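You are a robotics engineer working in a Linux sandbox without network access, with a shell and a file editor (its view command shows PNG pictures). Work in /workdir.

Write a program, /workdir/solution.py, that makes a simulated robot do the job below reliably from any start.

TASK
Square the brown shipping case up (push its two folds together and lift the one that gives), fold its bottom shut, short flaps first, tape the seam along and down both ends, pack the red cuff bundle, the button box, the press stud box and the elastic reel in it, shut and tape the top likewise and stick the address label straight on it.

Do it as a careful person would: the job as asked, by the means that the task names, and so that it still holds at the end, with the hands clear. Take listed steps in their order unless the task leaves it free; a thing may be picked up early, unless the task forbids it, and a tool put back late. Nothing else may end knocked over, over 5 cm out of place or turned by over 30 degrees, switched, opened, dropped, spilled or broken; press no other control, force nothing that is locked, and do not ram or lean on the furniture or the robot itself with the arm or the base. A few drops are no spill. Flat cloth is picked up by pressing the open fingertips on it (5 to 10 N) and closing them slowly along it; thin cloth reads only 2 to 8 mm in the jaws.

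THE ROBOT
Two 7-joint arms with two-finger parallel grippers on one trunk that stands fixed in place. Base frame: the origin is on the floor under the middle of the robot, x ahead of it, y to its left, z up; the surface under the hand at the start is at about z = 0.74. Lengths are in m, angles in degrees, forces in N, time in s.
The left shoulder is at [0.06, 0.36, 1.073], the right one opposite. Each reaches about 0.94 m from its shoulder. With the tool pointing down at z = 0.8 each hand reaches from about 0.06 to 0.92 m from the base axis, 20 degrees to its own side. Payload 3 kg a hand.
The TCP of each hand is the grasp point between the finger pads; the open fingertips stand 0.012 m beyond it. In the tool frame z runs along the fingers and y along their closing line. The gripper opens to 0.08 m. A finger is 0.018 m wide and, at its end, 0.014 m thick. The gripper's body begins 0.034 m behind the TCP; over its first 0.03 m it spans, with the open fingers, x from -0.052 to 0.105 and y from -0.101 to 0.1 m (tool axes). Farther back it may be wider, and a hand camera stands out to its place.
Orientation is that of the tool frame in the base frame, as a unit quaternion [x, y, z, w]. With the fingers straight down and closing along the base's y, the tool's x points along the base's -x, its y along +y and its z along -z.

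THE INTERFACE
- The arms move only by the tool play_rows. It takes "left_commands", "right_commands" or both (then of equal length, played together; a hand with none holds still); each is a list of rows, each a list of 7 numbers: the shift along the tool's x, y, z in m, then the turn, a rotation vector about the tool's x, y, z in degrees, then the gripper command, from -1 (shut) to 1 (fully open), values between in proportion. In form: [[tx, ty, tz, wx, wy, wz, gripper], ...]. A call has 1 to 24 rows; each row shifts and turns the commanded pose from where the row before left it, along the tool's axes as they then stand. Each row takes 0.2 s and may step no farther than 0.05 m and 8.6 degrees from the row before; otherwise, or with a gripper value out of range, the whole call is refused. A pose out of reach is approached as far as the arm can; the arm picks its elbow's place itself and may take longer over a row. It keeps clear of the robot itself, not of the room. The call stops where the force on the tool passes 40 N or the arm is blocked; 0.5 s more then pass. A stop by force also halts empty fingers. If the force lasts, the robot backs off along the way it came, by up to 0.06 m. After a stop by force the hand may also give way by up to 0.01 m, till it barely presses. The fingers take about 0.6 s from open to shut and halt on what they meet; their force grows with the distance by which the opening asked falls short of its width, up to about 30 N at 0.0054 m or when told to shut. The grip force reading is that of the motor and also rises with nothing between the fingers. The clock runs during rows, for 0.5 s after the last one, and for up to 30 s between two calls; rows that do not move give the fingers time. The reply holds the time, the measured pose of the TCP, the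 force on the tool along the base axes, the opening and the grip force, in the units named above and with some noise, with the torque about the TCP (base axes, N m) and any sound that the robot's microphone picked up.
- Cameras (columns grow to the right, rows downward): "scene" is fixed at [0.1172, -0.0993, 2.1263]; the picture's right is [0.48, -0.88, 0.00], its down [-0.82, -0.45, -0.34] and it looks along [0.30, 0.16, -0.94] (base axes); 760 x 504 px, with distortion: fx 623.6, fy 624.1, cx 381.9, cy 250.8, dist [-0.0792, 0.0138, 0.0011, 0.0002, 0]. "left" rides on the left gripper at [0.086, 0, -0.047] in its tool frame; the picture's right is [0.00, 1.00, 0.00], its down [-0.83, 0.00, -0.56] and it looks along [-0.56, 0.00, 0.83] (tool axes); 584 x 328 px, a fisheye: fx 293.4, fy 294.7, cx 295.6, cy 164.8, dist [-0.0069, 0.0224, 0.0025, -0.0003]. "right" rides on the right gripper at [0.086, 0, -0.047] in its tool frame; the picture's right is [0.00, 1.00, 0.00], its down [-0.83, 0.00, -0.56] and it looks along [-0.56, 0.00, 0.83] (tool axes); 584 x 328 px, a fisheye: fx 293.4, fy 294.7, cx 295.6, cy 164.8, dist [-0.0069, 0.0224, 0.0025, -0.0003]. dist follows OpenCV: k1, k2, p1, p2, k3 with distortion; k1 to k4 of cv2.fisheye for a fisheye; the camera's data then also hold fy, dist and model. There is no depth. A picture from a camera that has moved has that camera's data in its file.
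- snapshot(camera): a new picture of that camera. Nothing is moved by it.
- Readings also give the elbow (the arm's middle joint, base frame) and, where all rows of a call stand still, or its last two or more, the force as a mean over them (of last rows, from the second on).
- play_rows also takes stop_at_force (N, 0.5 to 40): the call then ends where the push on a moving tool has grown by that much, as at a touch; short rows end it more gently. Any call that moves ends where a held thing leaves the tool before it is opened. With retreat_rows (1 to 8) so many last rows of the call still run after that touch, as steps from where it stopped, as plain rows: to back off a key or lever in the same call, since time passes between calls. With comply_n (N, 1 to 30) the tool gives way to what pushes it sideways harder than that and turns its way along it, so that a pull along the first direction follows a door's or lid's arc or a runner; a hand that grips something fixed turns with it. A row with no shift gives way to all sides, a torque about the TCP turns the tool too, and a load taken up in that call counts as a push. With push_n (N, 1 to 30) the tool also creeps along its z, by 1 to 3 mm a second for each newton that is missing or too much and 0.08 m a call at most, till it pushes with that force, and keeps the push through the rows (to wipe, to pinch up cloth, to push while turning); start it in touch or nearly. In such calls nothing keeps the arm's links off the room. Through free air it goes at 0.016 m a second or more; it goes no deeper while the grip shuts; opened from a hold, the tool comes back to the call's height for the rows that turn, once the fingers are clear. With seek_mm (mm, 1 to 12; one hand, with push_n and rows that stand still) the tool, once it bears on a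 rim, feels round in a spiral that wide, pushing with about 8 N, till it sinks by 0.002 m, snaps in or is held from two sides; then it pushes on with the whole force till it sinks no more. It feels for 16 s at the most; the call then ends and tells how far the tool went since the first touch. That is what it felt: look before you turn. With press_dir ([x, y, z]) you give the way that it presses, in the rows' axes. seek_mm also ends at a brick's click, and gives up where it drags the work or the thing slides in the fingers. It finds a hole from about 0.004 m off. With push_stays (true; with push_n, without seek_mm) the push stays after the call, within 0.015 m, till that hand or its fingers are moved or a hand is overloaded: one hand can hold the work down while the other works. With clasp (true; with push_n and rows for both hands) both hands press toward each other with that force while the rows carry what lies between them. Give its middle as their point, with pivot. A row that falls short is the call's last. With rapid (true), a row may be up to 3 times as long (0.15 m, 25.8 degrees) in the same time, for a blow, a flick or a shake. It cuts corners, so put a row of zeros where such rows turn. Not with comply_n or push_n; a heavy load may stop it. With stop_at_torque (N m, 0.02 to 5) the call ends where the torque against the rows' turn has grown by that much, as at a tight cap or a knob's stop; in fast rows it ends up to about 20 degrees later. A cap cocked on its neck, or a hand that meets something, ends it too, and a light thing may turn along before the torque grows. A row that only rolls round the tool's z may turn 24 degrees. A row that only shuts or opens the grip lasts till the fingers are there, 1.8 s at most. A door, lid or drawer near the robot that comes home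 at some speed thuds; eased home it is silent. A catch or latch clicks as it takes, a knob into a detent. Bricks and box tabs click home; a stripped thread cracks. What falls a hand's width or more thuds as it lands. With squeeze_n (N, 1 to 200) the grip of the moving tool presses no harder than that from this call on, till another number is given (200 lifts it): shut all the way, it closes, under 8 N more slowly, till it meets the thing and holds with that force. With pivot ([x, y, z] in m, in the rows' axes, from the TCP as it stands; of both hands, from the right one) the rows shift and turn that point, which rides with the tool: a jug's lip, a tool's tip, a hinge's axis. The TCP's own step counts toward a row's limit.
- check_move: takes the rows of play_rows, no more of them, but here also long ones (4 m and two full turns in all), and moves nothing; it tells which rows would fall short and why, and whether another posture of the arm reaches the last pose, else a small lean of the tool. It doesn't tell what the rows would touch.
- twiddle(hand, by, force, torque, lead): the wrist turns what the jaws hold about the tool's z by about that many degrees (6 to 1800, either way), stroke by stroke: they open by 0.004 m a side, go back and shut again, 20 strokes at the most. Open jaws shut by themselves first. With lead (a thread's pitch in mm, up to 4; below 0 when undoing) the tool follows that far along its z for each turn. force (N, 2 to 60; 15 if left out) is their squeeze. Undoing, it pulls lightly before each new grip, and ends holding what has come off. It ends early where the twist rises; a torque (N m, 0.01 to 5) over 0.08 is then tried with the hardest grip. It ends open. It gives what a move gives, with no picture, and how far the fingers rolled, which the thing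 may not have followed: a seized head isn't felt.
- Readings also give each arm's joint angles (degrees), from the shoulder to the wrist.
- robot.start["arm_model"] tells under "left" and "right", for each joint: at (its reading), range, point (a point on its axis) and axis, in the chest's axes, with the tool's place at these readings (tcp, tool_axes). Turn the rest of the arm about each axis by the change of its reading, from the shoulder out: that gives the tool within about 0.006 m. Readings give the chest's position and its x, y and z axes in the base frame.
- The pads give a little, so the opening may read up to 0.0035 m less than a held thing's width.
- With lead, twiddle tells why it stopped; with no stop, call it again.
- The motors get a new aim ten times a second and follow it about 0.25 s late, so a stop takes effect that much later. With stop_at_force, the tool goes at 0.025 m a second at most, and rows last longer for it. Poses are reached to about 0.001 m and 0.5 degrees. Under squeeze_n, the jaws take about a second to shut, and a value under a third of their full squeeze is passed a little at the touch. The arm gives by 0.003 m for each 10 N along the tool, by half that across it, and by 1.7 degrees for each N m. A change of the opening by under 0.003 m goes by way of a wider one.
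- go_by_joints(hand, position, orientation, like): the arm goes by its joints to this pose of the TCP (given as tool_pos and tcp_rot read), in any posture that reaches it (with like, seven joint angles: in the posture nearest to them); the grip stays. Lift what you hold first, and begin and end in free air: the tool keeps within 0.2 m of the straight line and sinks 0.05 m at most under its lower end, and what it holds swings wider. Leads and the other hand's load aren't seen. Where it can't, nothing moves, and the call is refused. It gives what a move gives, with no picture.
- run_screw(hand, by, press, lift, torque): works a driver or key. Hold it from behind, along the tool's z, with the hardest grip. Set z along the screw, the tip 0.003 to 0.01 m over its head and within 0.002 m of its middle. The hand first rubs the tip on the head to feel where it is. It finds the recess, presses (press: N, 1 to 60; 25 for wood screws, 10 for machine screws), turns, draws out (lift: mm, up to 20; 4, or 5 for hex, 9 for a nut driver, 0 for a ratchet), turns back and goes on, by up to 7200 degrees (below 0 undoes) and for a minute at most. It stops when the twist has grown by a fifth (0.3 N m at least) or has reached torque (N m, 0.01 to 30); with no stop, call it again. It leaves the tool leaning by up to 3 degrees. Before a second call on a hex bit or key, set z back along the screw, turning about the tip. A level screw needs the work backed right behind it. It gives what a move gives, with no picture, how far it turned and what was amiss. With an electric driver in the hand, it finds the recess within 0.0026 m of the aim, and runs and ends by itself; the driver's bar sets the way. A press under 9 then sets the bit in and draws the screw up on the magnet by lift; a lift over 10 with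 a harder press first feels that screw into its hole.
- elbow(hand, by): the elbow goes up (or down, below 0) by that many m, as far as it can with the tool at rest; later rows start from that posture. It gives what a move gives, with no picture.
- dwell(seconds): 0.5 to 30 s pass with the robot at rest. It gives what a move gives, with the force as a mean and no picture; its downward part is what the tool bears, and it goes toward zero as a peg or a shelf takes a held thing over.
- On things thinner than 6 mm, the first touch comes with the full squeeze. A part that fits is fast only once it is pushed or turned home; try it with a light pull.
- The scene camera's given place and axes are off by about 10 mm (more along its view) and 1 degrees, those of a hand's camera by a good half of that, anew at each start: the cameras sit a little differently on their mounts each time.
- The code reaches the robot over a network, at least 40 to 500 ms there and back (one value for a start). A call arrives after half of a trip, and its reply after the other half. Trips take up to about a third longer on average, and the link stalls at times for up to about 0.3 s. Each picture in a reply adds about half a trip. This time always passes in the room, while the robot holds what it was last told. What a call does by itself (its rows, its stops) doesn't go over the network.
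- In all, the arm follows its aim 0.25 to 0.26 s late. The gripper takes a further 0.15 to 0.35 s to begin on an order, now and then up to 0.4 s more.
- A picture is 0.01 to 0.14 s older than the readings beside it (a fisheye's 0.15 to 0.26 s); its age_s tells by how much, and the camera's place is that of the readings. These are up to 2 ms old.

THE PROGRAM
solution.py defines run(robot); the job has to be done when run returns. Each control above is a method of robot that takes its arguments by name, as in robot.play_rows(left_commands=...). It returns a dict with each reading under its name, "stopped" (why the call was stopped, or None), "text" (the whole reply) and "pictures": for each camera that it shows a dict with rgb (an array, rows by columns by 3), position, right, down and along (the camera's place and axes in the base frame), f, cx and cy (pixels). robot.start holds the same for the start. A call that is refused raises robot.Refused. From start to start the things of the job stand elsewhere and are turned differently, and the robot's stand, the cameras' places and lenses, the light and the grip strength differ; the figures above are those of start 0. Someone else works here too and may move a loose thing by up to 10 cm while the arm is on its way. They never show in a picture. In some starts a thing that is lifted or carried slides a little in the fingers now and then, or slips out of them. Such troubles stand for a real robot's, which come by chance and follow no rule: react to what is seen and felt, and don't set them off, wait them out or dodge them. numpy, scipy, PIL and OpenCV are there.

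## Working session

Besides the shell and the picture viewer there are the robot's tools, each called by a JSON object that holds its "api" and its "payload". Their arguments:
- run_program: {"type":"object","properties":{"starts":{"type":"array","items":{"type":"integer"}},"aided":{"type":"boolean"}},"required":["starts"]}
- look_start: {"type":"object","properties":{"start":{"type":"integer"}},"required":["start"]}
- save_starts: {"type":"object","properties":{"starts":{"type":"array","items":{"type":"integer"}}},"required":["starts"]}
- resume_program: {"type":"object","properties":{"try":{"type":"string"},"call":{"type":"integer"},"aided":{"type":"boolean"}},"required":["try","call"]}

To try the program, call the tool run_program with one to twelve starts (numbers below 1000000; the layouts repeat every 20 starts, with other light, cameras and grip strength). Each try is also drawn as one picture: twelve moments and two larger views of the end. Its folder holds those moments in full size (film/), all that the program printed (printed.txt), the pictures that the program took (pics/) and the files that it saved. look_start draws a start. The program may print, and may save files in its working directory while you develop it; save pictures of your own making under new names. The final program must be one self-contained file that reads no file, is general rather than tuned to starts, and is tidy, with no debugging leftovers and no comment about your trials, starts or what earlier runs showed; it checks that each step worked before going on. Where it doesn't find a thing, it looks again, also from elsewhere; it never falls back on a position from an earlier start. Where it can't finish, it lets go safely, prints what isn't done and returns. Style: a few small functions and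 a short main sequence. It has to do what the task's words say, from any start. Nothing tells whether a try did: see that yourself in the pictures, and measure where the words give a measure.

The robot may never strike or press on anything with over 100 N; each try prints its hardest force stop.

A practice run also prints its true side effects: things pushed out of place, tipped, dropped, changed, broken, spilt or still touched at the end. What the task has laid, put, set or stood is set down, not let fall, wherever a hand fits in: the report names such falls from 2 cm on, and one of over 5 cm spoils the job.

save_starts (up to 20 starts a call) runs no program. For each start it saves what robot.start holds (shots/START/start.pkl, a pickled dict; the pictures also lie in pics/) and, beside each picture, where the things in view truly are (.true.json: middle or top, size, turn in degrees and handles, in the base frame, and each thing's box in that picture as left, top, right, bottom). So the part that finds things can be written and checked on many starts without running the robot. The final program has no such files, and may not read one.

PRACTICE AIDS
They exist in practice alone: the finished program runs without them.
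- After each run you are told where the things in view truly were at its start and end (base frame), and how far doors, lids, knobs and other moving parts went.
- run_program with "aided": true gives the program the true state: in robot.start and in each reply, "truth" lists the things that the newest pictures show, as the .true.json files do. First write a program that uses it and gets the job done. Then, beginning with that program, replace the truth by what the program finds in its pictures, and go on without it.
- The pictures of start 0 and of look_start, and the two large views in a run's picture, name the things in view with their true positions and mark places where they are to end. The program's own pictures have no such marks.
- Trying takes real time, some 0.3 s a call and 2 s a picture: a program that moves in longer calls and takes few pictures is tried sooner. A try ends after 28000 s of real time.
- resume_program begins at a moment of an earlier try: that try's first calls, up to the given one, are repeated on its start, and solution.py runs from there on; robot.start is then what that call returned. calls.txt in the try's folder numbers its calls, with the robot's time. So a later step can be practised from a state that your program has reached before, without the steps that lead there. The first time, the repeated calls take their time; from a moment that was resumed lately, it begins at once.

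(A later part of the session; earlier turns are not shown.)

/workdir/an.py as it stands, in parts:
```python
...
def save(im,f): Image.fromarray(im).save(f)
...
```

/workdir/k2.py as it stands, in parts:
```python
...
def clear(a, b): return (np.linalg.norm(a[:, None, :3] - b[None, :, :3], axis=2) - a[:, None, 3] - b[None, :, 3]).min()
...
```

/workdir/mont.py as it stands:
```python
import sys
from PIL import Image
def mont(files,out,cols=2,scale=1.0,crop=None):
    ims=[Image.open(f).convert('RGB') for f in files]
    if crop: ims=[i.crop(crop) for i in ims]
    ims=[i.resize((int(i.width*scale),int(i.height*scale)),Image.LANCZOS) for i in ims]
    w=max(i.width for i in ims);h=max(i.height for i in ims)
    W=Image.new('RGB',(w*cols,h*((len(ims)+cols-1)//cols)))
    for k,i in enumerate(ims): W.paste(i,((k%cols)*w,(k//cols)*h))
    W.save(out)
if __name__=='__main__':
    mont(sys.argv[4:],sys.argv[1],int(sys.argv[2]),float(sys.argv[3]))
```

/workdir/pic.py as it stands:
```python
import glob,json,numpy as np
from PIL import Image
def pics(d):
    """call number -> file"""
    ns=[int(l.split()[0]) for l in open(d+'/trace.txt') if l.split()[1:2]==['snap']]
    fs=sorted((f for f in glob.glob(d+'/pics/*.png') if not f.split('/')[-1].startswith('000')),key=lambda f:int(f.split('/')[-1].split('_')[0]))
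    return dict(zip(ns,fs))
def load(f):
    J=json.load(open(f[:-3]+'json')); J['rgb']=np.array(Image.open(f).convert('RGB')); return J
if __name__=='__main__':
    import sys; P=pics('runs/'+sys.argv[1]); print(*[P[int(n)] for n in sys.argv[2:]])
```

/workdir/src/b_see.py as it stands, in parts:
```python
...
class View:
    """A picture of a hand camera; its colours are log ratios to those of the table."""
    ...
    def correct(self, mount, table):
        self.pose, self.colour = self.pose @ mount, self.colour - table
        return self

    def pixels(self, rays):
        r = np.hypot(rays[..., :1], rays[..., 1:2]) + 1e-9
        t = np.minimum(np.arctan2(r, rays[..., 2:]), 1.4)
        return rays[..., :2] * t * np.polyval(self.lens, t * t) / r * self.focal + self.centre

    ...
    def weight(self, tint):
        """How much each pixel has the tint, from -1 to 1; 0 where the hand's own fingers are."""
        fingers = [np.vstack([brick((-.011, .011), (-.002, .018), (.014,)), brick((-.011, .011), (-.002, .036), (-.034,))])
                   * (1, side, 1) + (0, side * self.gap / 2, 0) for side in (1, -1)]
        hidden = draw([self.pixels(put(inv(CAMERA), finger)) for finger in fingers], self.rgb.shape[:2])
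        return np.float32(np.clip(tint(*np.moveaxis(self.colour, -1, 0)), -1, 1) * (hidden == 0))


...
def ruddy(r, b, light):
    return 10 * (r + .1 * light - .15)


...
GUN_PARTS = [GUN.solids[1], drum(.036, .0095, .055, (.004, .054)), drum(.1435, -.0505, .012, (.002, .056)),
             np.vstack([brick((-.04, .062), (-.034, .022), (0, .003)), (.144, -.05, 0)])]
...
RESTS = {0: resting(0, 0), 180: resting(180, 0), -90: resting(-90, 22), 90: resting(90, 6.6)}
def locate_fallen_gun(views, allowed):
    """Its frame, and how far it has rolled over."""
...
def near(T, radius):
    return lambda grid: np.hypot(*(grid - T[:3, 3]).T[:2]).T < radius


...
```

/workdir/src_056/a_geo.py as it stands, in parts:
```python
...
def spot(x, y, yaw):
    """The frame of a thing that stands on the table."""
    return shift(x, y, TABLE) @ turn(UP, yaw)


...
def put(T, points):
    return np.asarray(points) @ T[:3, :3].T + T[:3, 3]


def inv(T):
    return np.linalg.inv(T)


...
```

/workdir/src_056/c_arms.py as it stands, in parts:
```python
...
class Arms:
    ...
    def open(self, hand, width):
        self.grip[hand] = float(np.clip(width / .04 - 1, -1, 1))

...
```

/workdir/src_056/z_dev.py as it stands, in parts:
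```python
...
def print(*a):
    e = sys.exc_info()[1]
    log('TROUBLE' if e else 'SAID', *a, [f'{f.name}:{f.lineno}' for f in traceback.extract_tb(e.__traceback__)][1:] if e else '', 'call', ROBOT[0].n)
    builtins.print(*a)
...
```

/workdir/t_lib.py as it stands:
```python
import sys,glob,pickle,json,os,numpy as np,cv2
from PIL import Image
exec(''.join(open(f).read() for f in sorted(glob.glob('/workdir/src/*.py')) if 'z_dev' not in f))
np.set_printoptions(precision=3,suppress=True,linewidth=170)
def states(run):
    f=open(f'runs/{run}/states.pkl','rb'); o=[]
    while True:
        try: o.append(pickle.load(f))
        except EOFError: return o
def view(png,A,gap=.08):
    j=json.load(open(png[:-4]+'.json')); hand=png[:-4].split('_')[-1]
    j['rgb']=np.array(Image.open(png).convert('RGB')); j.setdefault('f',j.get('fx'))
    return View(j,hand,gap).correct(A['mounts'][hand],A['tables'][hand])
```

{"api": "run_program", "payload": {"starts": [1,2,5,7,10,13], "aided": true}}

```text
start 1: the program ran to its end; ended at 364 s after 208 calls; force stops 0; side effects: none; picture: runs/057_start1/film.png
truly, at the start (base frame, m): brown shipping case middle [0.525, 0.005, 0.742], turned -76.0 degrees; red cuff bundle middle [0.641, 0.262, 0.762], turned -172.0 degrees; brown shipping case inside top [0.482, -0.005, 0.818], turned -76.0 degrees; button box middle [0.628, 0.39, 0.762], turned -88.0 degrees; press stud box middle [0.544, 0.381, 0.764], turned -80.0 degrees; elastic reel middle [0.556, 0.247, 0.766], turned -174.0 degrees; address label middle [0.794, -0.236, 0.815], turned -77.0 degrees; brown shipping case back bottom flap middle [0.474, -0.162, 0.751], turned to 0.0 degrees (shut 90.0, open 0.0); brown shipping case front bottom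 flap middle [0.439, -0.016, 0.742], turned to 0.0 degrees (shut 90.0, open 0.0); brown shipping case back wall middle [0.561, -0.14, 0.751], turned to 178.0 degrees (shut 90.0, open 0.0); brown shipping case left bottom flap middle [0.434, 0.019, 0.748], turned to 0.0 degrees (shut 90.0, open 0.0); brown shipping case left wall middle [0.517, 0.039, 0.748], turned to 2.0 degrees (shut 90.0, open 0.0); brown shipping case back top flap middle [0.647, -0.119, 0.751], turned to 0.0 degrees (shut 90.0, open 0.0); brown shipping case front top flap middle [0.611, 0.026, 0.742], turned to 0.0 degrees (shut 90.0, open 0.0); brown shipping case left top flap middle [0.599, 0.06, 0.748], turned to 0.0 degrees (shut 90.0, open 0.0); grey trims tray middle [0.593, 0.316, 0.748], turned -174.0 degrees
truly, at the end (base frame, m): red cuff bundle middle [0.641, 0.262, 0.762], turned -172.0 degrees; brown shipping case inside top [0.492, 0.009, 0.818], turned -83.0 degrees; button box middle [0.628, 0.39, 0.762], turned -88.0 degrees; press stud box middle [0.544, 0.381, 0.764], turned -80.0 degrees; elastic reel middle [0.556, 0.247, 0.766], turned -174.0 degrees; address label middle [0.794, -0.236, 0.815], turned -77.0 degrees
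truly, parts that move: brown shipping case back bottom flap turns from 90 (shut) to 0 (open) degrees: 0 at the start, 0 to 0 on the way, 0 at the end; brown shipping case front bottom flap turns from 90 (shut) to 0 (open) degrees: 0 at the start, 0 to 0 on the way, -0 at the end; brown shipping case back wall turns from 90 (shut) to 0 (open) degrees: 178 at the start, 178 to 178 on the way, 178 at the end; brown shipping case left bottom flap turns from 90 (shut) to 0 (open) degrees: 0 at the start, 0 to 0 on the way, 0 at the end; brown shipping case left wall turns from 90 (shut) to 0 (open) degrees: 2 at the start, 2 to 2 on the way, 2 at the end; brown shipping case back top flap turns from 90 (shut) to 0 (open) degrees: 0 at the start, 0 to 0 on the way, 0 at the end; brown shipping case front top flap turns from 90 (shut) to 0 (open) degrees: 0 at the start, 0 to 0 on the way, -0 at the end; brown shipping case left top flap turns from 90 (shut) to 0 (open) degrees: 0 at the start, 0 to 0 on the way, 0 at the end
trouble I cannot reach the tape gun
trouble I cannot reach the tape gun
trouble I cannot reach the tape gun

start 2: the program ran to its end; ended at 590 s after 324 calls; force stops 0; side effects: none; picture: runs/057_start2/film.png
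truly, at the start (base frame, m): brown shipping case middle [0.454, 0.087, 0.742], turned -54.0 degrees; red cuff bundle middle [0.48, 0.381, 0.762], turned 73.0 degrees; brown shipping case inside top [0.418, 0.061, 0.818], turned -54.0 degrees; button box middle [0.602, 0.34, 0.762], turned 157.0 degrees; press stud box middle [0.629, 0.421, 0.764], turned 165.0 degrees; elastic reel middle [0.501, 0.465, 0.766], turned 71.0 degrees; address label middle [0.713, -0.165, 0.815], turned -55.0 degrees; grey trims tray middle [0.549, 0.402, 0.748], turned 71.0 degrees; brown shipping case back wall middle [0.542, -0.034, 0.751], turned to 178.0 degrees (shut 90.0, open 0.0); brown shipping case back top flap middle [0.614, 0.018, 0.751], turned to 0.0 degrees (shut 90.0, open 0.0); brown shipping case back bottom flap middle [0.47, -0.086, 0.751], turned to 0.0 degrees (shut 90.0, open 0.0); label feeder middle [0.734, -0.15, 0.777], turned -55.0 degrees; brown shipping case front top flap middle [0.526, 0.139, 0.742], turned to 0.0 degrees (shut 90.0, open 0.0); brown shipping case left wall middle [0.433, 0.116, 0.748], turned to 2.0 degrees (shut 90.0, open 0.0); brown shipping case left top flap middle [0.502, 0.165, 0.748], turned to 0.0 degrees (shut 90.0, open 0.0); brown shipping case front bottom flap middle [0.382, 0.035, 0.742], turned to 0.0 degrees (shut 90.0, open 0.0)
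truly, at the end (base frame, m): red cuff bundle middle [0.48, 0.381, 0.762], turned 73.0 degrees; brown shipping case inside top [0.42, 0.071, 0.819], turned -54.0 degrees; button box middle [0.602, 0.34, 0.762], turned 157.0 degrees; press stud box middle [0.629, 0.421, 0.764], turned 165.0 degrees; elastic reel middle [0.501, 0.465, 0.766], turned 71.0 degrees; address label middle [0.713, -0.165, 0.815], turned -55.0 degrees; shipping case leaflet middle [0.854, 0.179, 0.873], turned -81.0 degrees; label feeder middle [0.734, -0.15, 0.777], turned -55.0 degrees
truly, parts that move: brown shipping case back wall turns from 90 (shut) to 0 (open) degrees: 178 at the start, 178 to 178 on the way, 178 at the end; brown shipping case back top flap turns from 90 (shut) to 0 (open) degrees: 0 at the start, 0 to 0 on the way, 0 at the end; brown shipping case back bottom flap turns from 90 (shut) to 0 (open) degrees: 0 at the start, 0 to 1.1 on the way, 0.9 at the end; brown shipping case front top flap turns from 90 (shut) to 0 (open) degrees: 0 at the start, 0 to 0.1 on the way, 0.1 at the end; brown shipping case left wall turns from 90 (shut) to 0 (open) degrees: 2 at the start, 2 to 2 on the way, 2 at the end; brown shipping case left top flap turns from 90 (shut) to 0 (open) degrees: 0 at the start, 0 to 0 on the way, -0 at the end; brown shipping case front bottom flap turns from 90 (shut) to 0 (open) degrees: 0 at the start, 0 to 0.3 on the way, 0.3 at the end; brown shipping case right bottom flap turns from 90 (shut) to 0 (open) degrees: -0 at the start, -0.6 to -0 on the way, -0.4 at the end

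start 5: the program ran to its end; ended at 286 s after 158 calls; force stops 0; side effects: parcel gun is still touched; picture: runs/057_start5/film.png
truly, at the start (base frame, m): brown shipping case middle [0.459, -0.061, 0.742], turned -95.0 degrees; red cuff bundle middle [0.417, 0.316, 0.762], turned -4.0 degrees; brown shipping case inside top [0.414, -0.058, 0.818], turned -95.0 degrees; button box middle [0.403, 0.189, 0.762], turned 80.0 degrees; press stud box middle [0.488, 0.18, 0.764], turned 88.0 degrees; elastic reel middle [0.503, 0.314, 0.766], turned -6.0 degrees; address label middle [0.744, -0.197, 0.815], turned -90.0 degrees; shipping case leaflet middle [0.774, 0.164, 0.873], turned -82.0 degrees; label feeder middle [0.77, -0.197, 0.777], turned -90.0 degrees; grey trims tray middle [0.453, 0.254, 0.748], turned -6.0 degrees; brown shipping case back top flap middle [0.535, -0.218, 0.751], turned to 0.0 degrees (shut 90.0, open 0.0); brown shipping case front top flap middle [0.547, -0.068, 0.742], turned to 0.0 degrees (shut 90.0, open 0.0); brown shipping case left top flap middle [0.546, -0.033, 0.748], turned to 0.0 degrees (shut 90.0, open 0.0); brown shipping case back wall middle [0.446, -0.211, 0.751], turned to 178.0 degrees (shut 90.0, open 0.0); brown shipping case left wall middle [0.461, -0.026, 0.748], turned to 2.0 degrees (shut 90.0, open 0.0); red tape gun middle [0.535, -0.403, 0.769], turned -6.0 degrees
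truly, at the end (base frame, m): brown shipping case middle [0.458, -0.061, 0.742], turned -95.0 degrees; red cuff bundle middle [0.417, 0.316, 0.762], turned -4.0 degrees; brown shipping case inside top [0.414, -0.057, 0.818], turned -95.0 degrees; button box middle [0.403, 0.189, 0.762], turned 80.0 degrees; press stud box middle [0.488, 0.18, 0.764], turned 88.0 degrees; elastic reel middle [0.503, 0.314, 0.766], turned -6.0 degrees; address label middle [0.744, -0.197, 0.815], turned -90.0 degrees; red tape gun middle [0.696, -0.332, 0.915], turned 24.0 degrees; brown shipping case right top flap middle [0.528, -0.253, 0.744], turned to -0.1 degrees (shut 90.0, open 0.0); brown shipping case back top flap middle [0.534, -0.218, 0.751], turned to 0.5 degrees (shut 90.0, open 0.0); brown shipping case back wall middle [0.446, -0.21, 0.751], turned to 178.0 degrees (shut 90.0, open 0.0); label feeder middle [0.77, -0.197, 0.777], turned -90.0 degrees; brown shipping case back bottom flap middle [0.357, -0.203, 0.751], turned to 0.0 degrees (shut 90.0, open 0.0); brown shipping case front top flap middle [0.547, -0.068, 0.742], turned to 0.1 degrees (shut 90.0, open 0.0); brown shipping case left top flap middle [0.546, -0.033, 0.748], turned to 0.0 degrees (shut 90.0, open 0.0)
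truly, parts that move: brown shipping case back top flap turns from 90 (shut) to 0 (open) degrees: 0 at the start, 0 to 0.5 on the way, 0.5 at the end; brown shipping case front top flap turns from 90 (shut) to 0 (open) degrees: 0 at the start, 0 to 0.1 on the way, 0.1 at the end; brown shipping case left top flap turns from 90 (shut) to 0 (open) degrees: 0 at the start, 0 to 0 on the way, 0 at the end; brown shipping case back wall turns from 90 (shut) to 0 (open) degrees: 178 at the start, 178 to 178 on the way, 178 at the end; brown shipping case left wall turns from 90 (shut) to 0 (open) degrees: 2 at the start, 2 to 2 on the way, 2 at the end; brown shipping case back bottom flap turns from 90 (shut) to 0 (open) degrees: 0 at the start, 0 to 0 on the way, 0 at the end; brown shipping case front bottom flap turns from 90 (shut) to 0 (open) degrees: 0 at the start, 0 to 0 on the way, 0 at the end; brown shipping case right top flap turns from 90 (shut) to 0 (open) degrees: -0 at the start, -0.1 to -0 on the way, -0.1 at the end
trouble the tape gun did not meet the table
trouble the tape gun did not meet the table
trouble the tape gun did not meet the table

start 7: the program ran to its end; ended at 201 s after 124 calls; force stops 0; side effects: none; picture: runs/057_start7/film.png
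truly, at the start (base frame, m): brown shipping case middle [0.504, -0.179, 0.742], turned -78.0 degrees; red cuff bundle middle [0.62, 0.134, 0.762], turned -101.0 degrees; brown shipping case inside top [0.461, -0.189, 0.818], turned -78.0 degrees; button box middle [0.495, 0.162, 0.762], turned -17.0 degrees; press stud box middle [0.476, 0.08, 0.764], turned -9.0 degrees; elastic reel middle [0.607, 0.048, 0.766], turned -103.0 degrees; address label middle [0.788, -0.35, 0.815], turned -97.0 degrees; brown shipping case back bottom flap middle [0.45, -0.345, 0.751], turned to 0.0 degrees (shut 90.0, open 0.0); brown shipping case back wall middle [0.537, -0.326, 0.751], turned to 178.0 degrees (shut 90.0, open 0.0); brown shipping case front bottom flap middle [0.418, -0.199, 0.742], turned to 0.0 degrees (shut 90.0, open 0.0); grey trims tray middle [0.554, 0.106, 0.748], turned -103.0 degrees; brown shipping case left bottom flap middle [0.414, -0.163, 0.748], turned to 0.0 degrees (shut 90.0, open 0.0); brown shipping case left wall middle [0.497, -0.145, 0.748], turned to 2.0 degrees (shut 90.0, open 0.0); brown shipping case back top flap middle [0.623, -0.307, 0.751], turned to 0.0 degrees (shut 90.0, open 0.0); brown shipping case front top flap middle [0.591, -0.16, 0.742], turned to 0.0 degrees (shut 90.0, open 0.0); brown shipping case left top flap middle [0.58, -0.127, 0.748], turned to 0.0 degrees (shut 90.0, open 0.0)
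truly, at the end (base frame, m): brown shipping case middle [0.504, -0.179, 0.742], turned -78.0 degrees; red cuff bundle middle [0.62, 0.134, 0.762], turned -101.0 degrees; brown shipping case inside top [0.461, -0.189, 0.818], turned -78.0 degrees; button box middle [0.495, 0.162, 0.762], turned -17.0 degrees; press stud box middle [0.476, 0.08, 0.764], turned -9.0 degrees; elastic reel middle [0.607, 0.048, 0.766], turned -103.0 degrees; address label middle [0.788, -0.35, 0.815], turned -97.0 degrees
truly, parts that move: brown shipping case back bottom flap turns from 90 (shut) to 0 (open) degrees: 0 at the start, 0 to 0 on the way, 0 at the end; brown shipping case back wall turns from 90 (shut) to 0 (open) degrees: 178 at the start, 178 to 178 on the way, 178 at the end; brown shipping case front bottom flap turns from 90 (shut) to 0 (open) degrees: 0 at the start, 0 to 0 on the way, 0 at the end; brown shipping case left bottom flap turns from 90 (shut) to 0 (open) degrees: 0 at the start, 0 to 0 on the way, 0 at the end; brown shipping case left wall turns from 90 (shut) to 0 (open) degrees: 2 at the start, 2 to 2 on the way, 2 at the end; brown shipping case back top flap turns from 90 (shut) to 0 (open) degrees: 0 at the start, 0 to 0 on the way, 0 at the end; brown shipping case front top flap turns from 90 (shut) to 0 (open) degrees: 0 at the start, 0 to 0 on the way, 0 at the end; brown shipping case left top flap turns from 90 (shut) to 0 (open) degrees: 0 at the start, 0 to 0 on the way, 0 at the end
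trouble I cannot find the tape gun
trouble I cannot find the tape gun
trouble I cannot find the tape gun

start 10: the program crashed; ended at 415 s after 200 calls; force stops 0; side effects: parcel gun is still touched; picture: runs/057_start10/film.png
truly, at the start (base frame, m): brown shipping case middle [0.432, -0.054, 0.742], turned -67.0 degrees; red cuff bundle middle [0.519, 0.288, 0.762], turned -114.0 degrees; brown shipping case inside top [0.391, -0.071, 0.818], turned -67.0 degrees; button box middle [0.404, 0.344, 0.762], turned -30.0 degrees; press stud box middle [0.367, 0.267, 0.764], turned -22.0 degrees; elastic reel middle [0.488, 0.208, 0.766], turned -116.0 degrees; address label middle [0.702, -0.321, 0.815], turned -95.0 degrees; brown shipping case back top flap middle [0.572, -0.157, 0.751], turned to 0.0 degrees (shut 90.0, open 0.0); brown shipping case back wall middle [0.49, -0.192, 0.751], turned to 178.0 degrees (shut 90.0, open 0.0); grey trims tray middle [0.449, 0.276, 0.748], turned -116.0 degrees; label feeder middle [0.727, -0.323, 0.777], turned -95.0 degrees; brown shipping case front top flap middle [0.513, -0.019, 0.742], turned to 0.0 degrees (shut 90.0, open 0.0); brown shipping case left top flap middle [0.496, 0.012, 0.748], turned to 0.0 degrees (shut 90.0, open 0.0); shipping case leaflet middle [0.819, 0.039, 0.873], turned -100.0 degrees; brown shipping case back bottom flap middle [0.409, -0.226, 0.751], turned to 0.0 degrees (shut 90.0, open 0.0); brown shipping case left wall middle [0.418, -0.021, 0.748], turned to 2.0 degrees (shut 90.0, open 0.0)
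truly, at the end (base frame, m): red cuff bundle middle [0.519, 0.288, 0.762], turned -114.0 degrees; brown shipping case inside top [0.391, -0.068, 0.819], turned -68.0 degrees; button box middle [0.404, 0.344, 0.762], turned -30.0 degrees; press stud box middle [0.367, 0.267, 0.764], turned -22.0 degrees; elastic reel middle [0.488, 0.208, 0.766], turned -116.0 degrees; address label middle [0.702, -0.321, 0.815], turned -95.0 degrees; red tape gun middle [0.5, -0.46, 0.928], turned 61.0 degrees; brown shipping case right bottom flap middle [0.423, -0.255, 0.744], turned to -0.3 degrees (shut 90.0, open 0.0); brown shipping case back bottom flap middle [0.407, -0.224, 0.751], turned to 0.7 degrees (shut 90.0, open 0.0); brown shipping case back wall middle [0.489, -0.191, 0.751], turned to 178.0 degrees (shut 90.0, open 0.0); label feeder middle [0.727, -0.323, 0.777], turned -95.0 degrees; brown shipping case back top flap middle [0.571, -0.157, 0.751], turned to -0.1 degrees (shut 90.0, open 0.0)
truly, parts that move: brown shipping case back top flap turns from 90 (shut) to 0 (open) degrees: 0 at the start, -0.1 to 0 on the way, -0.1 at the end; brown shipping case back wall turns from 90 (shut) to 0 (open) degrees: 178 at the start, 178 to 178 on the way, 178 at the end; brown shipping case front top flap turns from 90 (shut) to 0 (open) degrees: 0 at the start, 0 to 0 on the way, 0 at the end; brown shipping case left top flap turns from 90 (shut) to 0 (open) degrees: 0 at the start, 0 to 0 on the way, 0 at the end; brown shipping case back bottom flap turns from 90 (shut) to 0 (open) degrees: 0 at the start, 0 to 0.7 on the way, 0.7 at the end; brown shipping case left wall turns from 90 (shut) to 0 (open) degrees: 2 at the start, 2 to 2 on the way, 2 at the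 end; brown shipping case right bottom flap turns from 90 (shut) to 0 (open) degrees: -0 at the start, -0.3 to -0 on the way, -0.3 at the end; brown shipping case right wall turns from 90 (shut) to 0 (open) degrees: 2 at the start, 2 to 2 on the way, 2 at the end
Traceback (most recent call last):
  File "solution.py", line 1943, in run
    log('DROP', roll, 'call', robot.n); a.swing({'right': [T]}); a.go('right', T); a.jaws('right', .08); a.go('right', T @ shift(0, 0, -.07))
                                                                 ~~~~^^^^^^^^^^^^
  File "solution.py", line 511, in go
    return self.move({hand: poses}, **options)
           ~~~~~~~~~^^^^^^^^^^^^^^^^^^^^^^^^^^
  File "solution.py", line 507, in move
    raise Trouble(stopped) if stopped else OutOfReach('a pose was out of reach')
<run_path>.Trouble: stopped in row 5 (right hand): the arm was blocked (hand on something outside); the commanded pose is now the measured one

During handling of the above exception, another exception occurred:

Traceback (most recent call last):
  File "solution.py", line 1944, in run
    except Exception as e: log('setup', repr(e)); b.let_go(); b.forget(GUN)
                                                  ~~~~~~~~^^
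  File "solution.py", line 1169, in let_go
    arms.by(hand, (TABLE + .015 - arms.aim[hand][2, 3]) * UP, step=.005, stop_at_force=4)
    ~~~~~~~^^^^^^^^^^^^^^^^^^^^^^^^^^^^^^^^^^^^^^^^^^^^^^^^^^^^^^^^^^^^^^^^^^^^^^^^^^^^^^
  File "solution.py", line 532, in by
    return self.go(hand, shift(change) @ self.aim[hand], **options)
           ~~~~~~~^^^^^^^^^^^^^^^^^^^^^^^^^^^^^^^^^^^^^^^^^^^^^^^^^
  File "solution.py", line 511, in go
    return self.move({hand: poses}, **options)
           ~~~~~~~~~^^^^^^^^^^^^^^^^^^^^^^^^^^
  File "solution.py", line 507, in move
    raise Trouble(stopped) if stopped else OutOfReach('a pose was out of reach')
<run_path>.Trouble: stopped in row 5 (right hand): the arm was blocked (hand on something outside); the commanded pose is now the measured one

start 13: the program ran to its end; ended at 176 s after 124 calls; force stops 0; side effects: none; picture: runs/057_start13/film.png
truly, at the start (base frame, m): brown shipping case middle [0.603, -0.003, 0.742], turned -72.0 degrees; red cuff bundle middle [0.703, 0.307, 0.762], turned -95.0 degrees; brown shipping case inside top [0.56, -0.017, 0.818], turned -72.0 degrees; button box middle [0.576, 0.323, 0.762], turned -11.0 degrees; press stud box middle [0.565, 0.238, 0.764], turned -3.0 degrees; elastic reel middle [0.699, 0.22, 0.766], turned -97.0 degrees; address label middle [0.916, -0.2, 0.815], turned -56.0 degrees; brown shipping case back bottom flap middle [0.564, -0.173, 0.751], turned to 0.0 degrees (shut 90.0, open 0.0); brown shipping case back wall middle [0.648, -0.146, 0.751], turned to 178.0 degrees (shut 90.0, open 0.0); brown shipping case back top flap middle [0.733, -0.119, 0.751], turned to 0.0 degrees (shut 90.0, open 0.0); red tape gun middle [0.676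, -0.349, 0.769], turned 9.0 degrees; brown shipping case front bottom flap middle [0.518, -0.03, 0.742], turned to 0.0 degrees (shut 90.0, open 0.0); brown shipping case left bottom flap middle [0.511, 0.004, 0.748], turned to 0.0 degrees (shut 90.0, open 0.0); brown shipping case left wall middle [0.592, 0.03, 0.748], turned to 2.0 degrees (shut 90.0, open 0.0); brown shipping case front top flap middle [0.688, 0.024, 0.742], turned to 0.0 degrees (shut 90.0, open 0.0); grey trims tray middle [0.64, 0.272, 0.748], turned -97.0 degrees
truly, at the end (base frame, m): red cuff bundle middle [0.703, 0.307, 0.762], turned -95.0 degrees; brown shipping case inside top [0.56, -0.017, 0.818], turned -72.0 degrees; button box middle [0.576, 0.323, 0.762], turned -11.0 degrees; press stud box middle [0.565, 0.238, 0.764], turned -3.0 degrees; elastic reel middle [0.699, 0.22, 0.766], turned -97.0 degrees; address label middle [0.916, -0.2, 0.815], turned -56.0 degrees
truly, parts that move: brown shipping case back bottom flap turns from 90 (shut) to 0 (open) degrees: 0 at the start, 0 to 0 on the way, 0 at the end; brown shipping case back wall turns from 90 (shut) to 0 (open) degrees: 178 at the start, 178 to 178 on the way, 178 at the end; brown shipping case back top flap turns from 90 (shut) to 0 (open) degrees: 0 at the start, 0 to 0 on the way, 0 at the end; brown shipping case front bottom flap turns from 90 (shut) to 0 (open) degrees: 0 at the start, 0 to 0 on the way, 0 at the end; brown shipping case left bottom flap turns from 90 (shut) to 0 (open) degrees: 0 at the start, 0 to 0 on the way, 0 at the end; brown shipping case left wall turns from 90 (shut) to 0 (open) degrees: 2 at the start, 2 to 2 on the way, 2 at the end; brown shipping case front top flap turns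 from 90 (shut) to 0 (open) degrees: 0 at the start, 0 to 0 on the way, 0 at the end; brown shipping case right bottom flap turns from 90 (shut) to 0 (open) degrees: -0 at the start, -0 to -0 on the way, -0 at the end
trouble I cannot find the tape gun
trouble I cannot find the tape gun
trouble I cannot find the tape gun
```

```bash
cd /workdir; for s in 1 2 5 7 10 13; do echo "== $s"; grep -v "refit\|best of\|  fit" runs/057_start$s/log.txt | cut -c1-170; done
```

```text
== 1
DROP 0 call 31
  REFUSED 33 go_by_joints it found no way there; nothing moved right [ 0.6  -0.25  1.11] [  90.   54. -102.  108.   46.   87.   78.] [-2.9, -15.9, -10.5, 131.2, 1.4, 58.7
  TRUE None
  SEEN [ 0.6107 -0.3017  0.769 ] -100 0.0
       [ 0.3726,  0.928 , -0.    , -0.4333],
       [ 0.    ,  0.    ,  1.    ,  0.74  ],
       [ 0.    ,  0.    ,  0.    ,  1.    ]]), array([[-0.1736, -0.9848, -0.    ,  0.6164],
       [-0.9848,  0.1736,  0.    , -0.1667],
       [ 0.    ,  0.    , -1.    ,  0.769 ],
       [ 0.    ,  0.    ,  0.    ,  1.    ]]), 0) -8 cpu 0
  AFTER ([0.575, -0.432, 0.769], 22.0, 0, [[0.494, -0.483, 0.769]]) home [ 0.5709 -0.4333 21.875 ] call 85
DROP 80 call 115
  TRUE None
  SEEN [ 0.8075 -0.518   0.769 ] 138 0.0
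TROUBLE trouble I cannot reach the tape gun ['find_fallen_gun:1466', 'right_gun:1478', 'check:26'] call 150
  TRUE None
  SEEN [ 0.8073 -0.518   0.769 ] 138 0.0
TROUBLE trouble I cannot reach the tape gun ['find_fallen_gun:1466', 'right_gun:1478', 'check:26'] call 179
  TRUE None
  SEEN [ 0.8072 -0.5178  0.769 ] 138 0.0
TROUBLE trouble I cannot reach the tape gun ['find_fallen_gun:1466', 'right_gun:1478', 'check:26'] call 208
== 2
DROP -80 call 31
  TRUE ([0.543, -0.223, 0.792], -51.0, 90, [[0.483, -0.15, 0.781]])
  SEEN [ 0.5433 -0.2236  0.7899] -51 -90.0
       [ 0.1024,  0.9947, -0.    , -0.3525],
       [ 0.    , -0.    ,  1.    ,  0.74  ],
       [ 0.    ,  0.    ,  0.    ,  1.    ]]), array([[-0.5784,  0.7816,  0.2337,  0.5587],
       [ 0.7247,  0.6238, -0.2928, -0.2428],
       [-0.3746,  0.    , -0.9272,  0.8252],
       [ 0.    ,  0.    ,  0.    ,  1.    ]]), 180) 16 cpu 0
  AFTER ([0.522, -0.343, 0.769], -11.0, 0, [[0.427, -0.341, 0.769]]) home [ 0.53   -0.3525  5.875 ] call 81
DROP -125 call 111
  REFUSED 113 go_by_joints it found no way there; nothing moved right [ 0.48 -0.32  1.11] [ 79.  22. -45. 137. -78. 119.  49.] [-4.0, -29.4, 5.3, 143.7, 1.3, 58.9, 11.4]
  REFUSED 115 go_by_joints it found no way there; nothing moved right [ 0.48 -0.32  1.11] [ 79.  22. -45. 137. -78. 119.  49.] [-18.2, -24.8, -3.5, 133.9, -1.7, 70.6, -20
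setup Trouble('stopped in row 2 (right hand): the arm was blocked (hand on something outside); the commanded pose is now the measured one')
  TRUE ([0.606, -0.322, 0.827], 13.0, 90, [[0.558, -0.333, 0.908]])
  SEEN [ 0.653  -0.3134  0.7899] -165 -90.0
       [ 0.1024,  0.9947, -0.    , -0.3525],
       [ 0.    , -0.    ,  1.    ,  0.74  ],
       [ 0.    ,  0.    ,  0.    ,  1.    ]]), array([[ 0.8936,  0.2667, -0.361 ,  0.6293],
       [ 0.2473, -0.9638, -0.0999, -0.32  ],
       [-0.3746,  0.    , -0.9272,  0.8252],
       [ 0.    ,  0.    ,  0.    ,  1.    ]]), 180) 16 cpu 0
  AFTER ([0.581, -0.373, 0.767], 138.0, 176, [[0.639, -0.448, 0.761]]) home [ 0.53   -0.3525  5.875 ] call 164
setup OutOfReach('a pose was out of reach')
  TRUE None
  SEEN [ 0.5802 -0.3738  0.767 ] 139 180.0
       [ 0.586 ,  0.8103, -0.    , -0.3525],
       [ 0.    , -0.    ,  1.    ,  0.74  ],
       [ 0.    ,  0.    ,  0.    ,  1.    ]]), array([[-0.7518,  0.6593,  0.    ,  0.6692],
       [ 0.6593,  0.7518,  0.    , -0.4755],
       [ 0.    ,  0.    , -1.    ,  0.767 ],
       [ 0.    ,  0.    ,  0.    ,  1.    ]]), 0) 13 cpu 0
  AFTER ([0.438, -0.425, 0.769], 37.0, 0, [[0.374, -0.495, 0.769]]) home [ 0.53   -0.3525  5.875 ] call 228
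DROP 0 call 258
  TRUE None
  SEEN [ 0.5737 -0.3613  0.769 ] 98 0.0
       [ 0.586 ,  0.8103, -0.    , -0.3525],
       [ 0.    , -0.    ,  1.    ,  0.74  ],
       [ 0.    ,  0.    ,  0.    ,  1.    ]]), array([[ 0.1467, -0.9892, -0.    ,  0.6109],
       [-0.9892, -0.1467, -0.    , -0.4913],
       [ 0.    ,  0.    , -1.    ,  0.769 ],
       [ 0.    ,  0.    ,  0.    ,  1.    ]]), 180) 13 cpu 0
  AFTER ([0.544, -0.342, 0.769], 36.0, 0, [[0.478, -0.411, 0.769]]) home [ 0.53   -0.3525  5.875 ] call 310
== 5
DROP 0 call 31
  TRUE None
  SEEN [ 0.5956 -0.3616  0.769 ] 119 0.0
       [ 0.4007,  0.9162, -0.    , -0.4016],
       [ 0.    , -0.    ,  1.    ,  0.74  ],
       [ 0.    ,  0.    ,  0.    ,  1.    ]]), array([[ 0.4834, -0.8754, -0.    ,  0.676 ],
       [-0.8754, -0.4834, -0.    , -0.4703],
       [ 0.    ,  0.    , -1.    ,  0.769 ],
       [ 0.    ,  0.    ,  0.    ,  1.    ]]), 180) 12 cpu 0
TROUBLE trouble the tape gun did not meet the table ['find_fallen_gun:1466', 'right_gun:1490', 'check:26'] call 76
  TRUE None
  SEEN [ 0.6574 -0.4139  0.769 ] 61 0.0
       [ 0.4007,  0.9162, -0.    , -0.4016],
       [ 0.    , -0.    ,  1.    ,  0.74  ],
       [ 0.    ,  0.    ,  0.    ,  1.    ]]), array([[-0.4834, -0.8754, -0.    ,  0.6083],
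       [-0.8754,  0.4834,  0.    , -0.5398],
       [ 0.    ,  0.    , -1.    ,  0.769 ],
       [ 0.    ,  0.    ,  0.    ,  1.    ]]), 180) 12 cpu 1
TROUBLE trouble the tape gun did not meet the table ['find_fallen_gun:1466', 'right_gun:1490', 'check:26'] call 117
  TRUE None
  SEEN [ 0.6745 -0.382   0.769 ] 51 0.0
       [ 0.4007,  0.9162, -0.    , -0.4016],
       [ 0.    , -0.    ,  1.    ,  0.74  ],
       [ 0.    ,  0.    ,  0.    ,  1.    ]]), array([[-0.628 , -0.7782, -0.    ,  0.6042],
       [-0.7782,  0.628 ,  0.    , -0.4974],
       [ 0.    ,  0.    , -1.    ,  0.769 ],
       [ 0.    ,  0.    ,  0.    ,  1.    ]]), 180) 12 cpu 1
TROUBLE trouble the tape gun did not meet the table ['find_fallen_gun:1466', 'right_gun:1490', 'check:26'] call 158
== 7
DROP 80 call 31
setup OutOfReach('a pose was out of reach')
  TRUE None
TROUBLE trouble I cannot find the tape gun ['find_fallen_gun:1462', 'spy_fallen:1927', 'locate_fallen_gun:386', 'check:26'] call 66
  TRUE None
TROUBLE trouble I cannot find the tape gun ['find_fallen_gun:1462', 'spy_fallen:1927', 'locate_fallen_gun:386', 'check:26'] call 95
  TRUE None
TROUBLE trouble I cannot find the tape gun ['find_fallen_gun:1462', 'spy_fallen:1927', 'locate_fallen_gun:386', 'check:26'] call 124
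== 10
DROP -80 call 31
  TRUE None
  SEEN [ 0.4769 -0.4191  0.7899] -54 -90.0
       [ 0.0567,  0.9984,  0.    , -0.507 ],
       [ 0.    ,  0.    ,  1.    ,  0.74  ],
       [ 0.    ,  0.    ,  0.    ,  1.    ]]), array([[-0.5401,  0.8128,  0.2182,  0.4912],
       [ 0.7537,  0.5825, -0.3045, -0.4391],
       [-0.3746,  0.    , -0.9272,  0.8252],
       [ 0.    ,  0.    ,  0.    ,  1.    ]]), 180) 16 cpu 0
  AFTER ([0.476, -0.5, 0.769], -18.0, 0, [[0.382, -0.487, 0.769]]) home [ 0.4843 -0.507   3.25  ] call 81
DROP 0 call 111
  TRUE None
  SEEN [ 0.5423 -0.5104  0.769 ] 121 0.0
       [ 0.5483,  0.8363,  0.    , -0.507 ],
       [ 0.    , -0.    ,  1.    ,  0.74  ],
       [ 0.    ,  0.    ,  0.    ,  1.    ]]), array([[-0.5094,  0.8605,  0.    ,  0.6259],
       [ 0.8605,  0.5094,  0.    , -0.6167],
       [ 0.    ,  0.    , -1.    ,  0.769 ],
       [ 0.    ,  0.    ,  0.    ,  1.    ]]), 0) 13 cpu 0
  AFTER ([0.443, -0.534, 0.769], 33.0, 0, [[0.374, -0.6, 0.769]]) home [ 0.4843 -0.507   3.25  ] call 163
DROP 125 call 193
  REFUSED 195 go_by_joints it found no way there; nothing moved right [ 0.46 -0.49  1.11] [-69.  54.  48.  98.  45. 149. -14.] [-27.4, -26.7, -5.8, 140.7, 4.4, 63.1, -68.
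  REFUSED 197 go_by_joints it found no way there; nothing moved right [ 0.46 -0.49  1.11] [-69.  54.  48.  98.  45. 149. -14.] [-18.7, -24.5, -3.1, 133.4, -1.2, 71.2, -21
setup Trouble('stopped in row 5 (right hand): the arm was blocked (hand on something outside); the commanded pose is now the measured one')
== 13
DROP 80 call 31
  TRUE None
TROUBLE trouble I cannot find the tape gun ['find_fallen_gun:1462', 'spy_fallen:1927', 'locate_fallen_gun:386', 'check:26'] call 66
  TRUE None
TROUBLE trouble I cannot find the tape gun ['find_fallen_gun:1462', 'spy_fallen:1927', 'locate_fallen_gun:386', 'check:26'] call 95
  TRUE None
TROUBLE trouble I cannot find the tape gun ['find_fallen_gun:1462', 'spy_fallen:1927', 'locate_fallen_gun:386', 'check:26'] call 124
```

```bash
cd /workdir && ./show 057_start5 62 78 150; ./show 057_start2 213 226 150;  ./show 057_start2 66 80 150; python mont.py /tmp/m.png 3 .6 $(python pic.py 057_start13 42 46 50) $(python pic.py 057_start7 42 46 50) 2>&1 | tail -1; grep -n "snap right" runs/057_start13/trace.txt | head -14 | tr '\n' ' '
```

```text
62 snap right ['look_over:983'] case [.458, -.061, .746] -95.0 2;
63 98s look_over:982 l [.537 .179 1.207] F[ .5 -.1 .6] T.09 g.08 m67 r [ .539 -.177 1.209] F[ .7 -1.2 .1] T.03 g.0795 m67
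64 98s look_over:983 l [.538 .18 1.207] F[-.2 .1 -.1] T.01 g.08 m68 r [ .54 -.178 1.208] F[ .6 1. -.5] T.02 g.0795 m67
65 snap left ['look_over:983'] case [.458, -.061, .746] -95.0 2;
66 snap right ['look_over:983'] case [.458, -.061, .746] -95.0 2;
67 snap scene ['spy_fallen:1925'] case [.458, -.061, .746] -95.0 2;
68 111s by_joints:561 l [.451 .519 1.14 ] F[-.4 -.6 .1] T.00 g.08 m40
69 115s by_joints:561 r [ .676 -.47 1.11 ] F[. .3 1.1] T.04 g.0795 m59
70 117s right_gun:1484 r [ .674 -.47 .829] F[. .2 .6] T.02 g.0498 m64
71 120s right_gun:1485 r [ .675 -.47 .767] F[.3 . .5] T.02 g.0498 m58
72 123s jaws:518 r [ .675 -.47 .768] F[-.1 -.5 . ] T.11 g.0222 m58
73 127s right_gun:1487 r [ .676 -.47 1.167] F[ .3 .1 -4.8] T.57 g.0222 m52
74 130s by_joints:561 r [ .595 -.396 1.17 ] F[-.1 .2 -4.4] T.44 g.0222 m35
75 132s right_gun:1489 r [ .595 -.396 1.04 ] F[-.3 -.3 -3.4] T.45 g.0222 m32
76 135s right_gun:1490 r [ .594 -.396 .98 ] F[ .3 -.3 -5. ] T.47 g.0222 m34
77 136s let_go:1169 r [ .594 -.397 .969] F[ .2 .5 -2.2] T.22 g.0222 m34 touch@4
78 139s jaws:518 r [ .594 -.397 .969] F[-.1 -.4 .1] T.03 g.037 m34
213 391s by_joints:561 r [ .669 -.476 1.11 ] F[ .8 -.4 .4] T.01 g.0519 m60 hardest press of base, trunk or arm so far: 74 N
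214 393s right_gun:1484 r [ .668 -.475 .827] F[-.2 .3 -.1] T.02 g.0501 m62 hardest press of base, trunk or arm so far: 74 N
215 396s right_gun:1485 r [ .669 -.476 .767] F[-.8 .2 -.3] T.02 g.0501 m59 hardest press of base, trunk or arm so far: 74 N
216 399s jaws:518 r [ .669 -.476 .768] F[-.6 -.2 -.2] T.06 g.0218 m59 hardest press of base, trunk or arm so far: 74 N
217 404s right_gun:1487 r [ .669 -.475 1.167] F[ .5 1.7 -4. ] T.36 g.0218 m53 hardest press of base, trunk or arm so far: 74 N
218 407s by_joints:561 r [ .585 -.335 1.17 ] F[ .5 .4 -4. ] T.13 g.0218 m34 hardest press of base, trunk or arm so far: 74 N
219 409s right_gun:1489 r [ .585 -.334 1.04 ] F[-.1 . -3.6] T.18 g.0218 m31 hardest press of base, trunk or arm so far: 74 N
220 410s right_gun:1490 r [ .585 -.335 1.026] F[-.1 .1 -2.9] T.15 g.0218 m31 hardest press of base, trunk or arm so far: 74 N touch@5
221 416s right_gun:1491 r [ .425 -.45 .961] F[ .3 -1.1 2.9] T.65 g.0216 m8 hardest press of base, trunk or arm so far: 74 N
222 421s right_gun:1491 r [ .338 -.514 .782] F[.4 .5 1. ] T.45 g.0216 m8 hardest press of base, trunk or arm so far: 74 N
223 422s right_gun:1491 r [ .335 -.515 .771] F[-.8 . . ] T.48 g.0216 m8 hardest press of base, trunk or arm so far: 74 N
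224 425s jaws:518 r [ .335 -.515 .769] F[-.6 .1 .4] T.04 g.0795 m9 hardest press of base, trunk or arm so far: 74 N
225 428s right_gun:1493 r [ .335 -.515 .838] F[-1.3 -.8 . ] T.02 g.0795 m3 hardest press of base, trunk or arm so far: 74 N
226 430s rise:554 r [ .336 -.514 1.108] F[. .2 .4] T.02 g.0795 m22 hardest press of base, trunk or arm so far: 74 N
66 snap scene ['spy_fallen:1925'] case [.454, .087, .742] -54.0 0;
67 119s by_joints:561 l [.45 .52 1.14] F[ . -.9 -1. ] T.03 g.0801 m40
68 122s by_joints:561 r [ .559 -.243 1.11 ] F[-.9 -.7 -.2] T.01 g.0799 m37
69 123s right_gun:1484 r [ .546 -.224 .882] F[-.6 .1 . ] T.01 g.0799 m11
70 126s right_gun:1485 r [ .558 -.243 .824] F[-1.2 -.3 . ] T.07 g.0799 m4
71 129s jaws:518 r [ .558 -.243 .825] F[ . -1.1 -.5] T.04 g.0541 m4
72 134s right_gun:1487 r [ .558 -.244 1.224] F[-.6 -.6 -4.6] T.06 g.0539 m43
73 138s by_joints:561 r [ .555 -.35 1.11 ] F[ .8 -.4 -4. ] T.10 g.0539 m39
74 140s right_gun:1489 r [ .555 -.35 .856] F[ .5 -.2 -3.2] T.18 g.0539 m37
75 143s right_gun:1490 r [ .554 -.348 .808] F[-.9 -.7 -3.1] T.06 g.0539 m40 touch@11
76 144s right_gun:1491 r [ .554 -.349 .809] F[ .4 .1 -3. ] T.10 g.0539 m40
77 146s jaws:518 r [ .554 -.349 .808] F[-.1 .1 -1.4] T.04 g.08 m40
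78 150s right_gun:1493 r [ .534 -.402 .849] F[-.1 .3 .3] T.05 g.08 m37
79 152s rise:554 r [ .534 -.404 1.111] F[ .6 -.8 .7] T.05 g.08 m40
80 154s by_joints:561 r [ .45 -.52 1.14] F[ .1 .9 -.3] T.04 g.08 m40
7:7 snap right ['look_over:983']   case [0.603, -0.003, 0.742] -72.0 0; 11:11 snap right ['look_over:983']   case [0.603, -0.003, 0.742] -72.0 0; 15:15 snap right ['look_over:983']   case [0.603, -0.003, 0.742] -72.0 0; baw=178 20:20 snap right ['confirm:1026']   case [0.603, -0.003, 0.742] -72.0 0; rw=2 24:23 snap right ['confirm:1026']   case [0.603, -0.003, 0.742] -72.0 0; rw=2 47:43 snap right ['look_over:983']   case [0.603, -0.003, 0.742] -72.0 0; 51:47 snap right ['look_over:983']   case [0.603, -0.003, 0.742] -72.0 0; 55:51 snap right ['look_over:983']   case [0.603, -0.003, 0.742] -72.0 0; baw=178 61:57 snap right ['look_over:983']   case [0.603, -0.003, 0.742] -72.0 0; baw=178 65:61 snap right ['look_over:983']   case [0.603, -0.003, 0.742] -72.0 0; 69:65 snap right ['look_over:983']   case [0.603, -0.003, 0.742] -72.0 0; 79:72 snap right ['look_over:983']  83:76 snap right ['look_over:983']   case [0.603, -0.003, 0.742] -72.0 0; 87:80 snap right ['look_over:983']  baw=178 
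```

```bash
cd /workdir && python mont.py /tmp/m.png 3 .6 $(python pic.py 057_start13 43 47 61) $(python pic.py 057_start7 43 47 61) 2>&1 | tail -1;  ./show 057_start7 31 37 150;  ./show 057_start13 31 37 150
```

```text
31 60s take_gun:1441 r [ .564 -.58 1.025] F[ .4 .4 -5.2] T.32 g.0216 m48
32 61s rise:554 r [ .568 -.582 1.109] F[-.4 .2 -4.5] T.32 g.0216 m56
33 64s by_joints:561 r [ .551 -.542 1.11 ] F[ .3 .5 -4.1] T.28 g.0216 m38
34 66s r [ .566 -.552 .845] F[-1.4 .2 -3.6] T.29 g.0216 m30
35 69s jaws:518 r [ .566 -.552 .845] F[ .4 -.1 -2.4] T.06 g.0802 m30
36 70s r [ .59 -.607 .855] F[-.4 .4 -2.5] T.09 g.0802 m-13 right hand out of reach, approached as far as the arm can: row 2 (row 2: the arm is stretch
37 72s rise:554 r [ .534 -.567 1.113] F[.3 .1 .1] T.02 g.0798 m37
31 56s take_gun:1441 r [ .632 -.371 1.025] F[-.3 -1. -4. ] T.30 g.0223 m51
32 57s rise:554 r [ .634 -.37 1.112] F[-.2 .7 -4.4] T.32 g.0223 m59
33 60s by_joints:561 r [ .63 -.299 1.11 ] F[ .4 -.3 -4.5] T.33 g.0223 m57
34 62s r [ .627 -.3 .846] F[-.6 -.4 -4. ] T.28 g.0223 m59
35 65s jaws:518 r [ .627 -.3 .845] F[-.2 -.1 -2.9] T.05 g.0797 m58
36 66s r [ .62 -.369 .857] F[ . -.1 -2.2] T.05 g.0797 m59
37 67s rise:554 r [ .62 -.366 1.113] F[.1 .5 . ] T.04 g.0799 m60
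```

View /tmp/m.png

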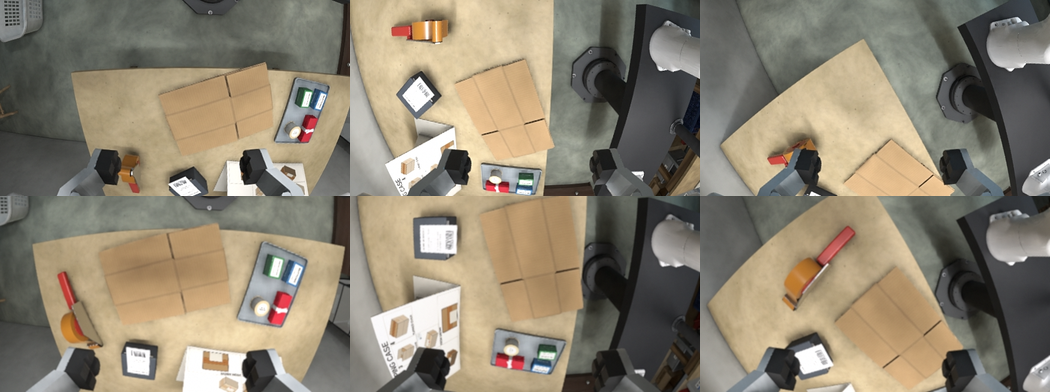

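```bash
cd /workdir && cat > t_fallen.py <<'E'
exec(open('/workdir/t_lib.py').read())
import subprocess,time
def pics(run,*n): return subprocess.check_output(f'python pic.py {run} '+' '.join(map(str,n)),shell=True,text=True).split()
def mkview(r,tables):
    hand,gap,pose,png,focal,centre,lens=r
    v=View(dict(rgb=cv2.imdecode(png,1),right=pose[:3,0],down=pose[:3,1],along=pose[:3,2],position=pose[:3,3],f=focal[0],fy=focal[1],cx=centre[0],cy=centre[1],dist=lens[:-1][::-1]),hand,gap)
    return v.correct(np.eye(4),tables[hand])
def cases():
    for run,ns in (('056_start141',(481,485,489,495,499,503)),('055_start133',(265,269,273,279,283,287))):
        S=states(run); yield run,[view(f,S[-1]['arms'],0) for f in pics(run,*ns)],S[1]['place']['tape gun'],None
    for p in sorted(glob.glob('runs/*/fallen.pkl')):
        f=open(p,'rb'); k=0
        while True:
            try: V,tables,home,true=pickle.load(f)
            except EOFError: break
            if k==0 or p[5:-11] in ('057_start2','057_start10') or p[5:8]!='057': yield f'{p[5:-11]}:{k}',[mkview(r,tables) for r in V],home,true
            k+=1
ALL=[]
_climb=climb
def climb(*a):
    x,b=_climb(*a); ALL.append((b[0]/1e4,b[1],x)); return x,b
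def overlay(v,T,tint):
    im=v.rgb.copy()
    for p in GUN_PARTS: cv2.polylines(im,[cv2.convexHull(np.int32(v.pixels(put(inv(v.pose),put(T,p)))))],True,(0,255,0),1)
    return im,np.repeat(np.uint8(127+127*v.weight(tint))[...,None],3,2)
if __name__=='__main__':
    for name,V,home,true in cases():
        if sys.argv[1:] and not any(a in name for a in sys.argv[1:]): continue
        ALL.clear()
        try: locate_fallen_gun(V,near(home,.45))
        except Trouble as e: pass
        ALL.sort(key=lambda r:-r[0]); print(name,*[f'{a:.0f} {b:.2f} {x}' for a,b,x in ALL[:2]],true and true[1:3],sep=' | ')
E
python t_fallen.py; cat > /tmp/a.py <<'E'
exec(open('/workdir/t_fallen.py').read().split("if __name__")[0])
out=[]
for name,V,home,true in cases():
    if 'start13:' in name or 'start7:' in name:
        ALL.clear()
        try: locate_fallen_gun(V,near(home,.45))
        except Trouble as e: pass
        x=max(ALL,key=lambda r:r[0])[2]
        o=[overlay(v,spot(*x[:3])@RESTS[x[3]],lambda r, b, light: np.maximum(ruddy(r, b, light), np.minimum(12 * b - 1.2, 0))) for v in V]
        ks=(1,2,4) if '13' in name else (0,2,4)
        out+=[np.hstack([o[k][j] for k in ks]) for j in (0,1)]
Image.fromarray(np.vstack(out)).resize((1314,984)).save('/tmp/m.png')
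E
python /tmp/a.py
```

```text
056_start141 | 322 0.71 [  0.55   -0.608  98.125 180.   ] | 102 0.98 [  0.55   -0.611 -83.438   0.   ] | None
055_start133 | 372 0.65 [  0.582  -0.534 -20.625  90.   ] | 330 0.68 [  0.598  -0.532 -22.344 180.   ] | None
057_start1:0 | 648 0.82 [  0.608  -0.212 260.      0.   ] | 426 0.50 [  0.61   -0.218 267.031  90.   ] | None
057_start10:0 | 569 0.83 [  0.425  -0.347 -54.375 -90.   ] | 414 0.61 [  0.427  -0.353 -55.312  90.   ] | None
057_start10:1 | 575 0.78 [  0.603  -0.578 120.625   0.   ] | 337 0.42 [  0.6    -0.576 128.125 -90.   ] | None
057_start13:0 | 198 0.37 [  0.963  -0.415 173.75  -90.   ] | -26 -0.12 [  0.969  -0.413  16.406 -90.   ] | None
057_start2:0 | 579 0.62 [  0.488  -0.154 -51.406 -90.   ] | 339 0.38 [  0.485  -0.149 -52.344  90.   ] | (-51.0, 90)
057_start2:1 | 335 0.42 [  0.739  -0.29  195.469 -90.   ] | 215 0.28 [  0.721  -0.292 195.625  90.   ] | (13.0, 90)
057_start2:2 | 293 0.70 [  0.635  -0.446 138.75  180.   ] | 58 0.11 [  0.636  -0.443 124.375  90.   ] | None
057_start2:3 | 610 0.73 [ 0.604 -0.446 98.438  0.   ] | 363 0.41 [  0.603  -0.442 108.75   90.   ] | None
057_start5:0 | 745 0.82 [  0.654  -0.431 118.906   0.   ] | 481 0.48 [  0.647  -0.434 137.969 180.   ] | None
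057_start7:0 | 288 0.35 [  0.552  -0.588   9.375 180.   ] | 283 0.33 [ 0.554 -0.595 10.781 90.   ] | None
```

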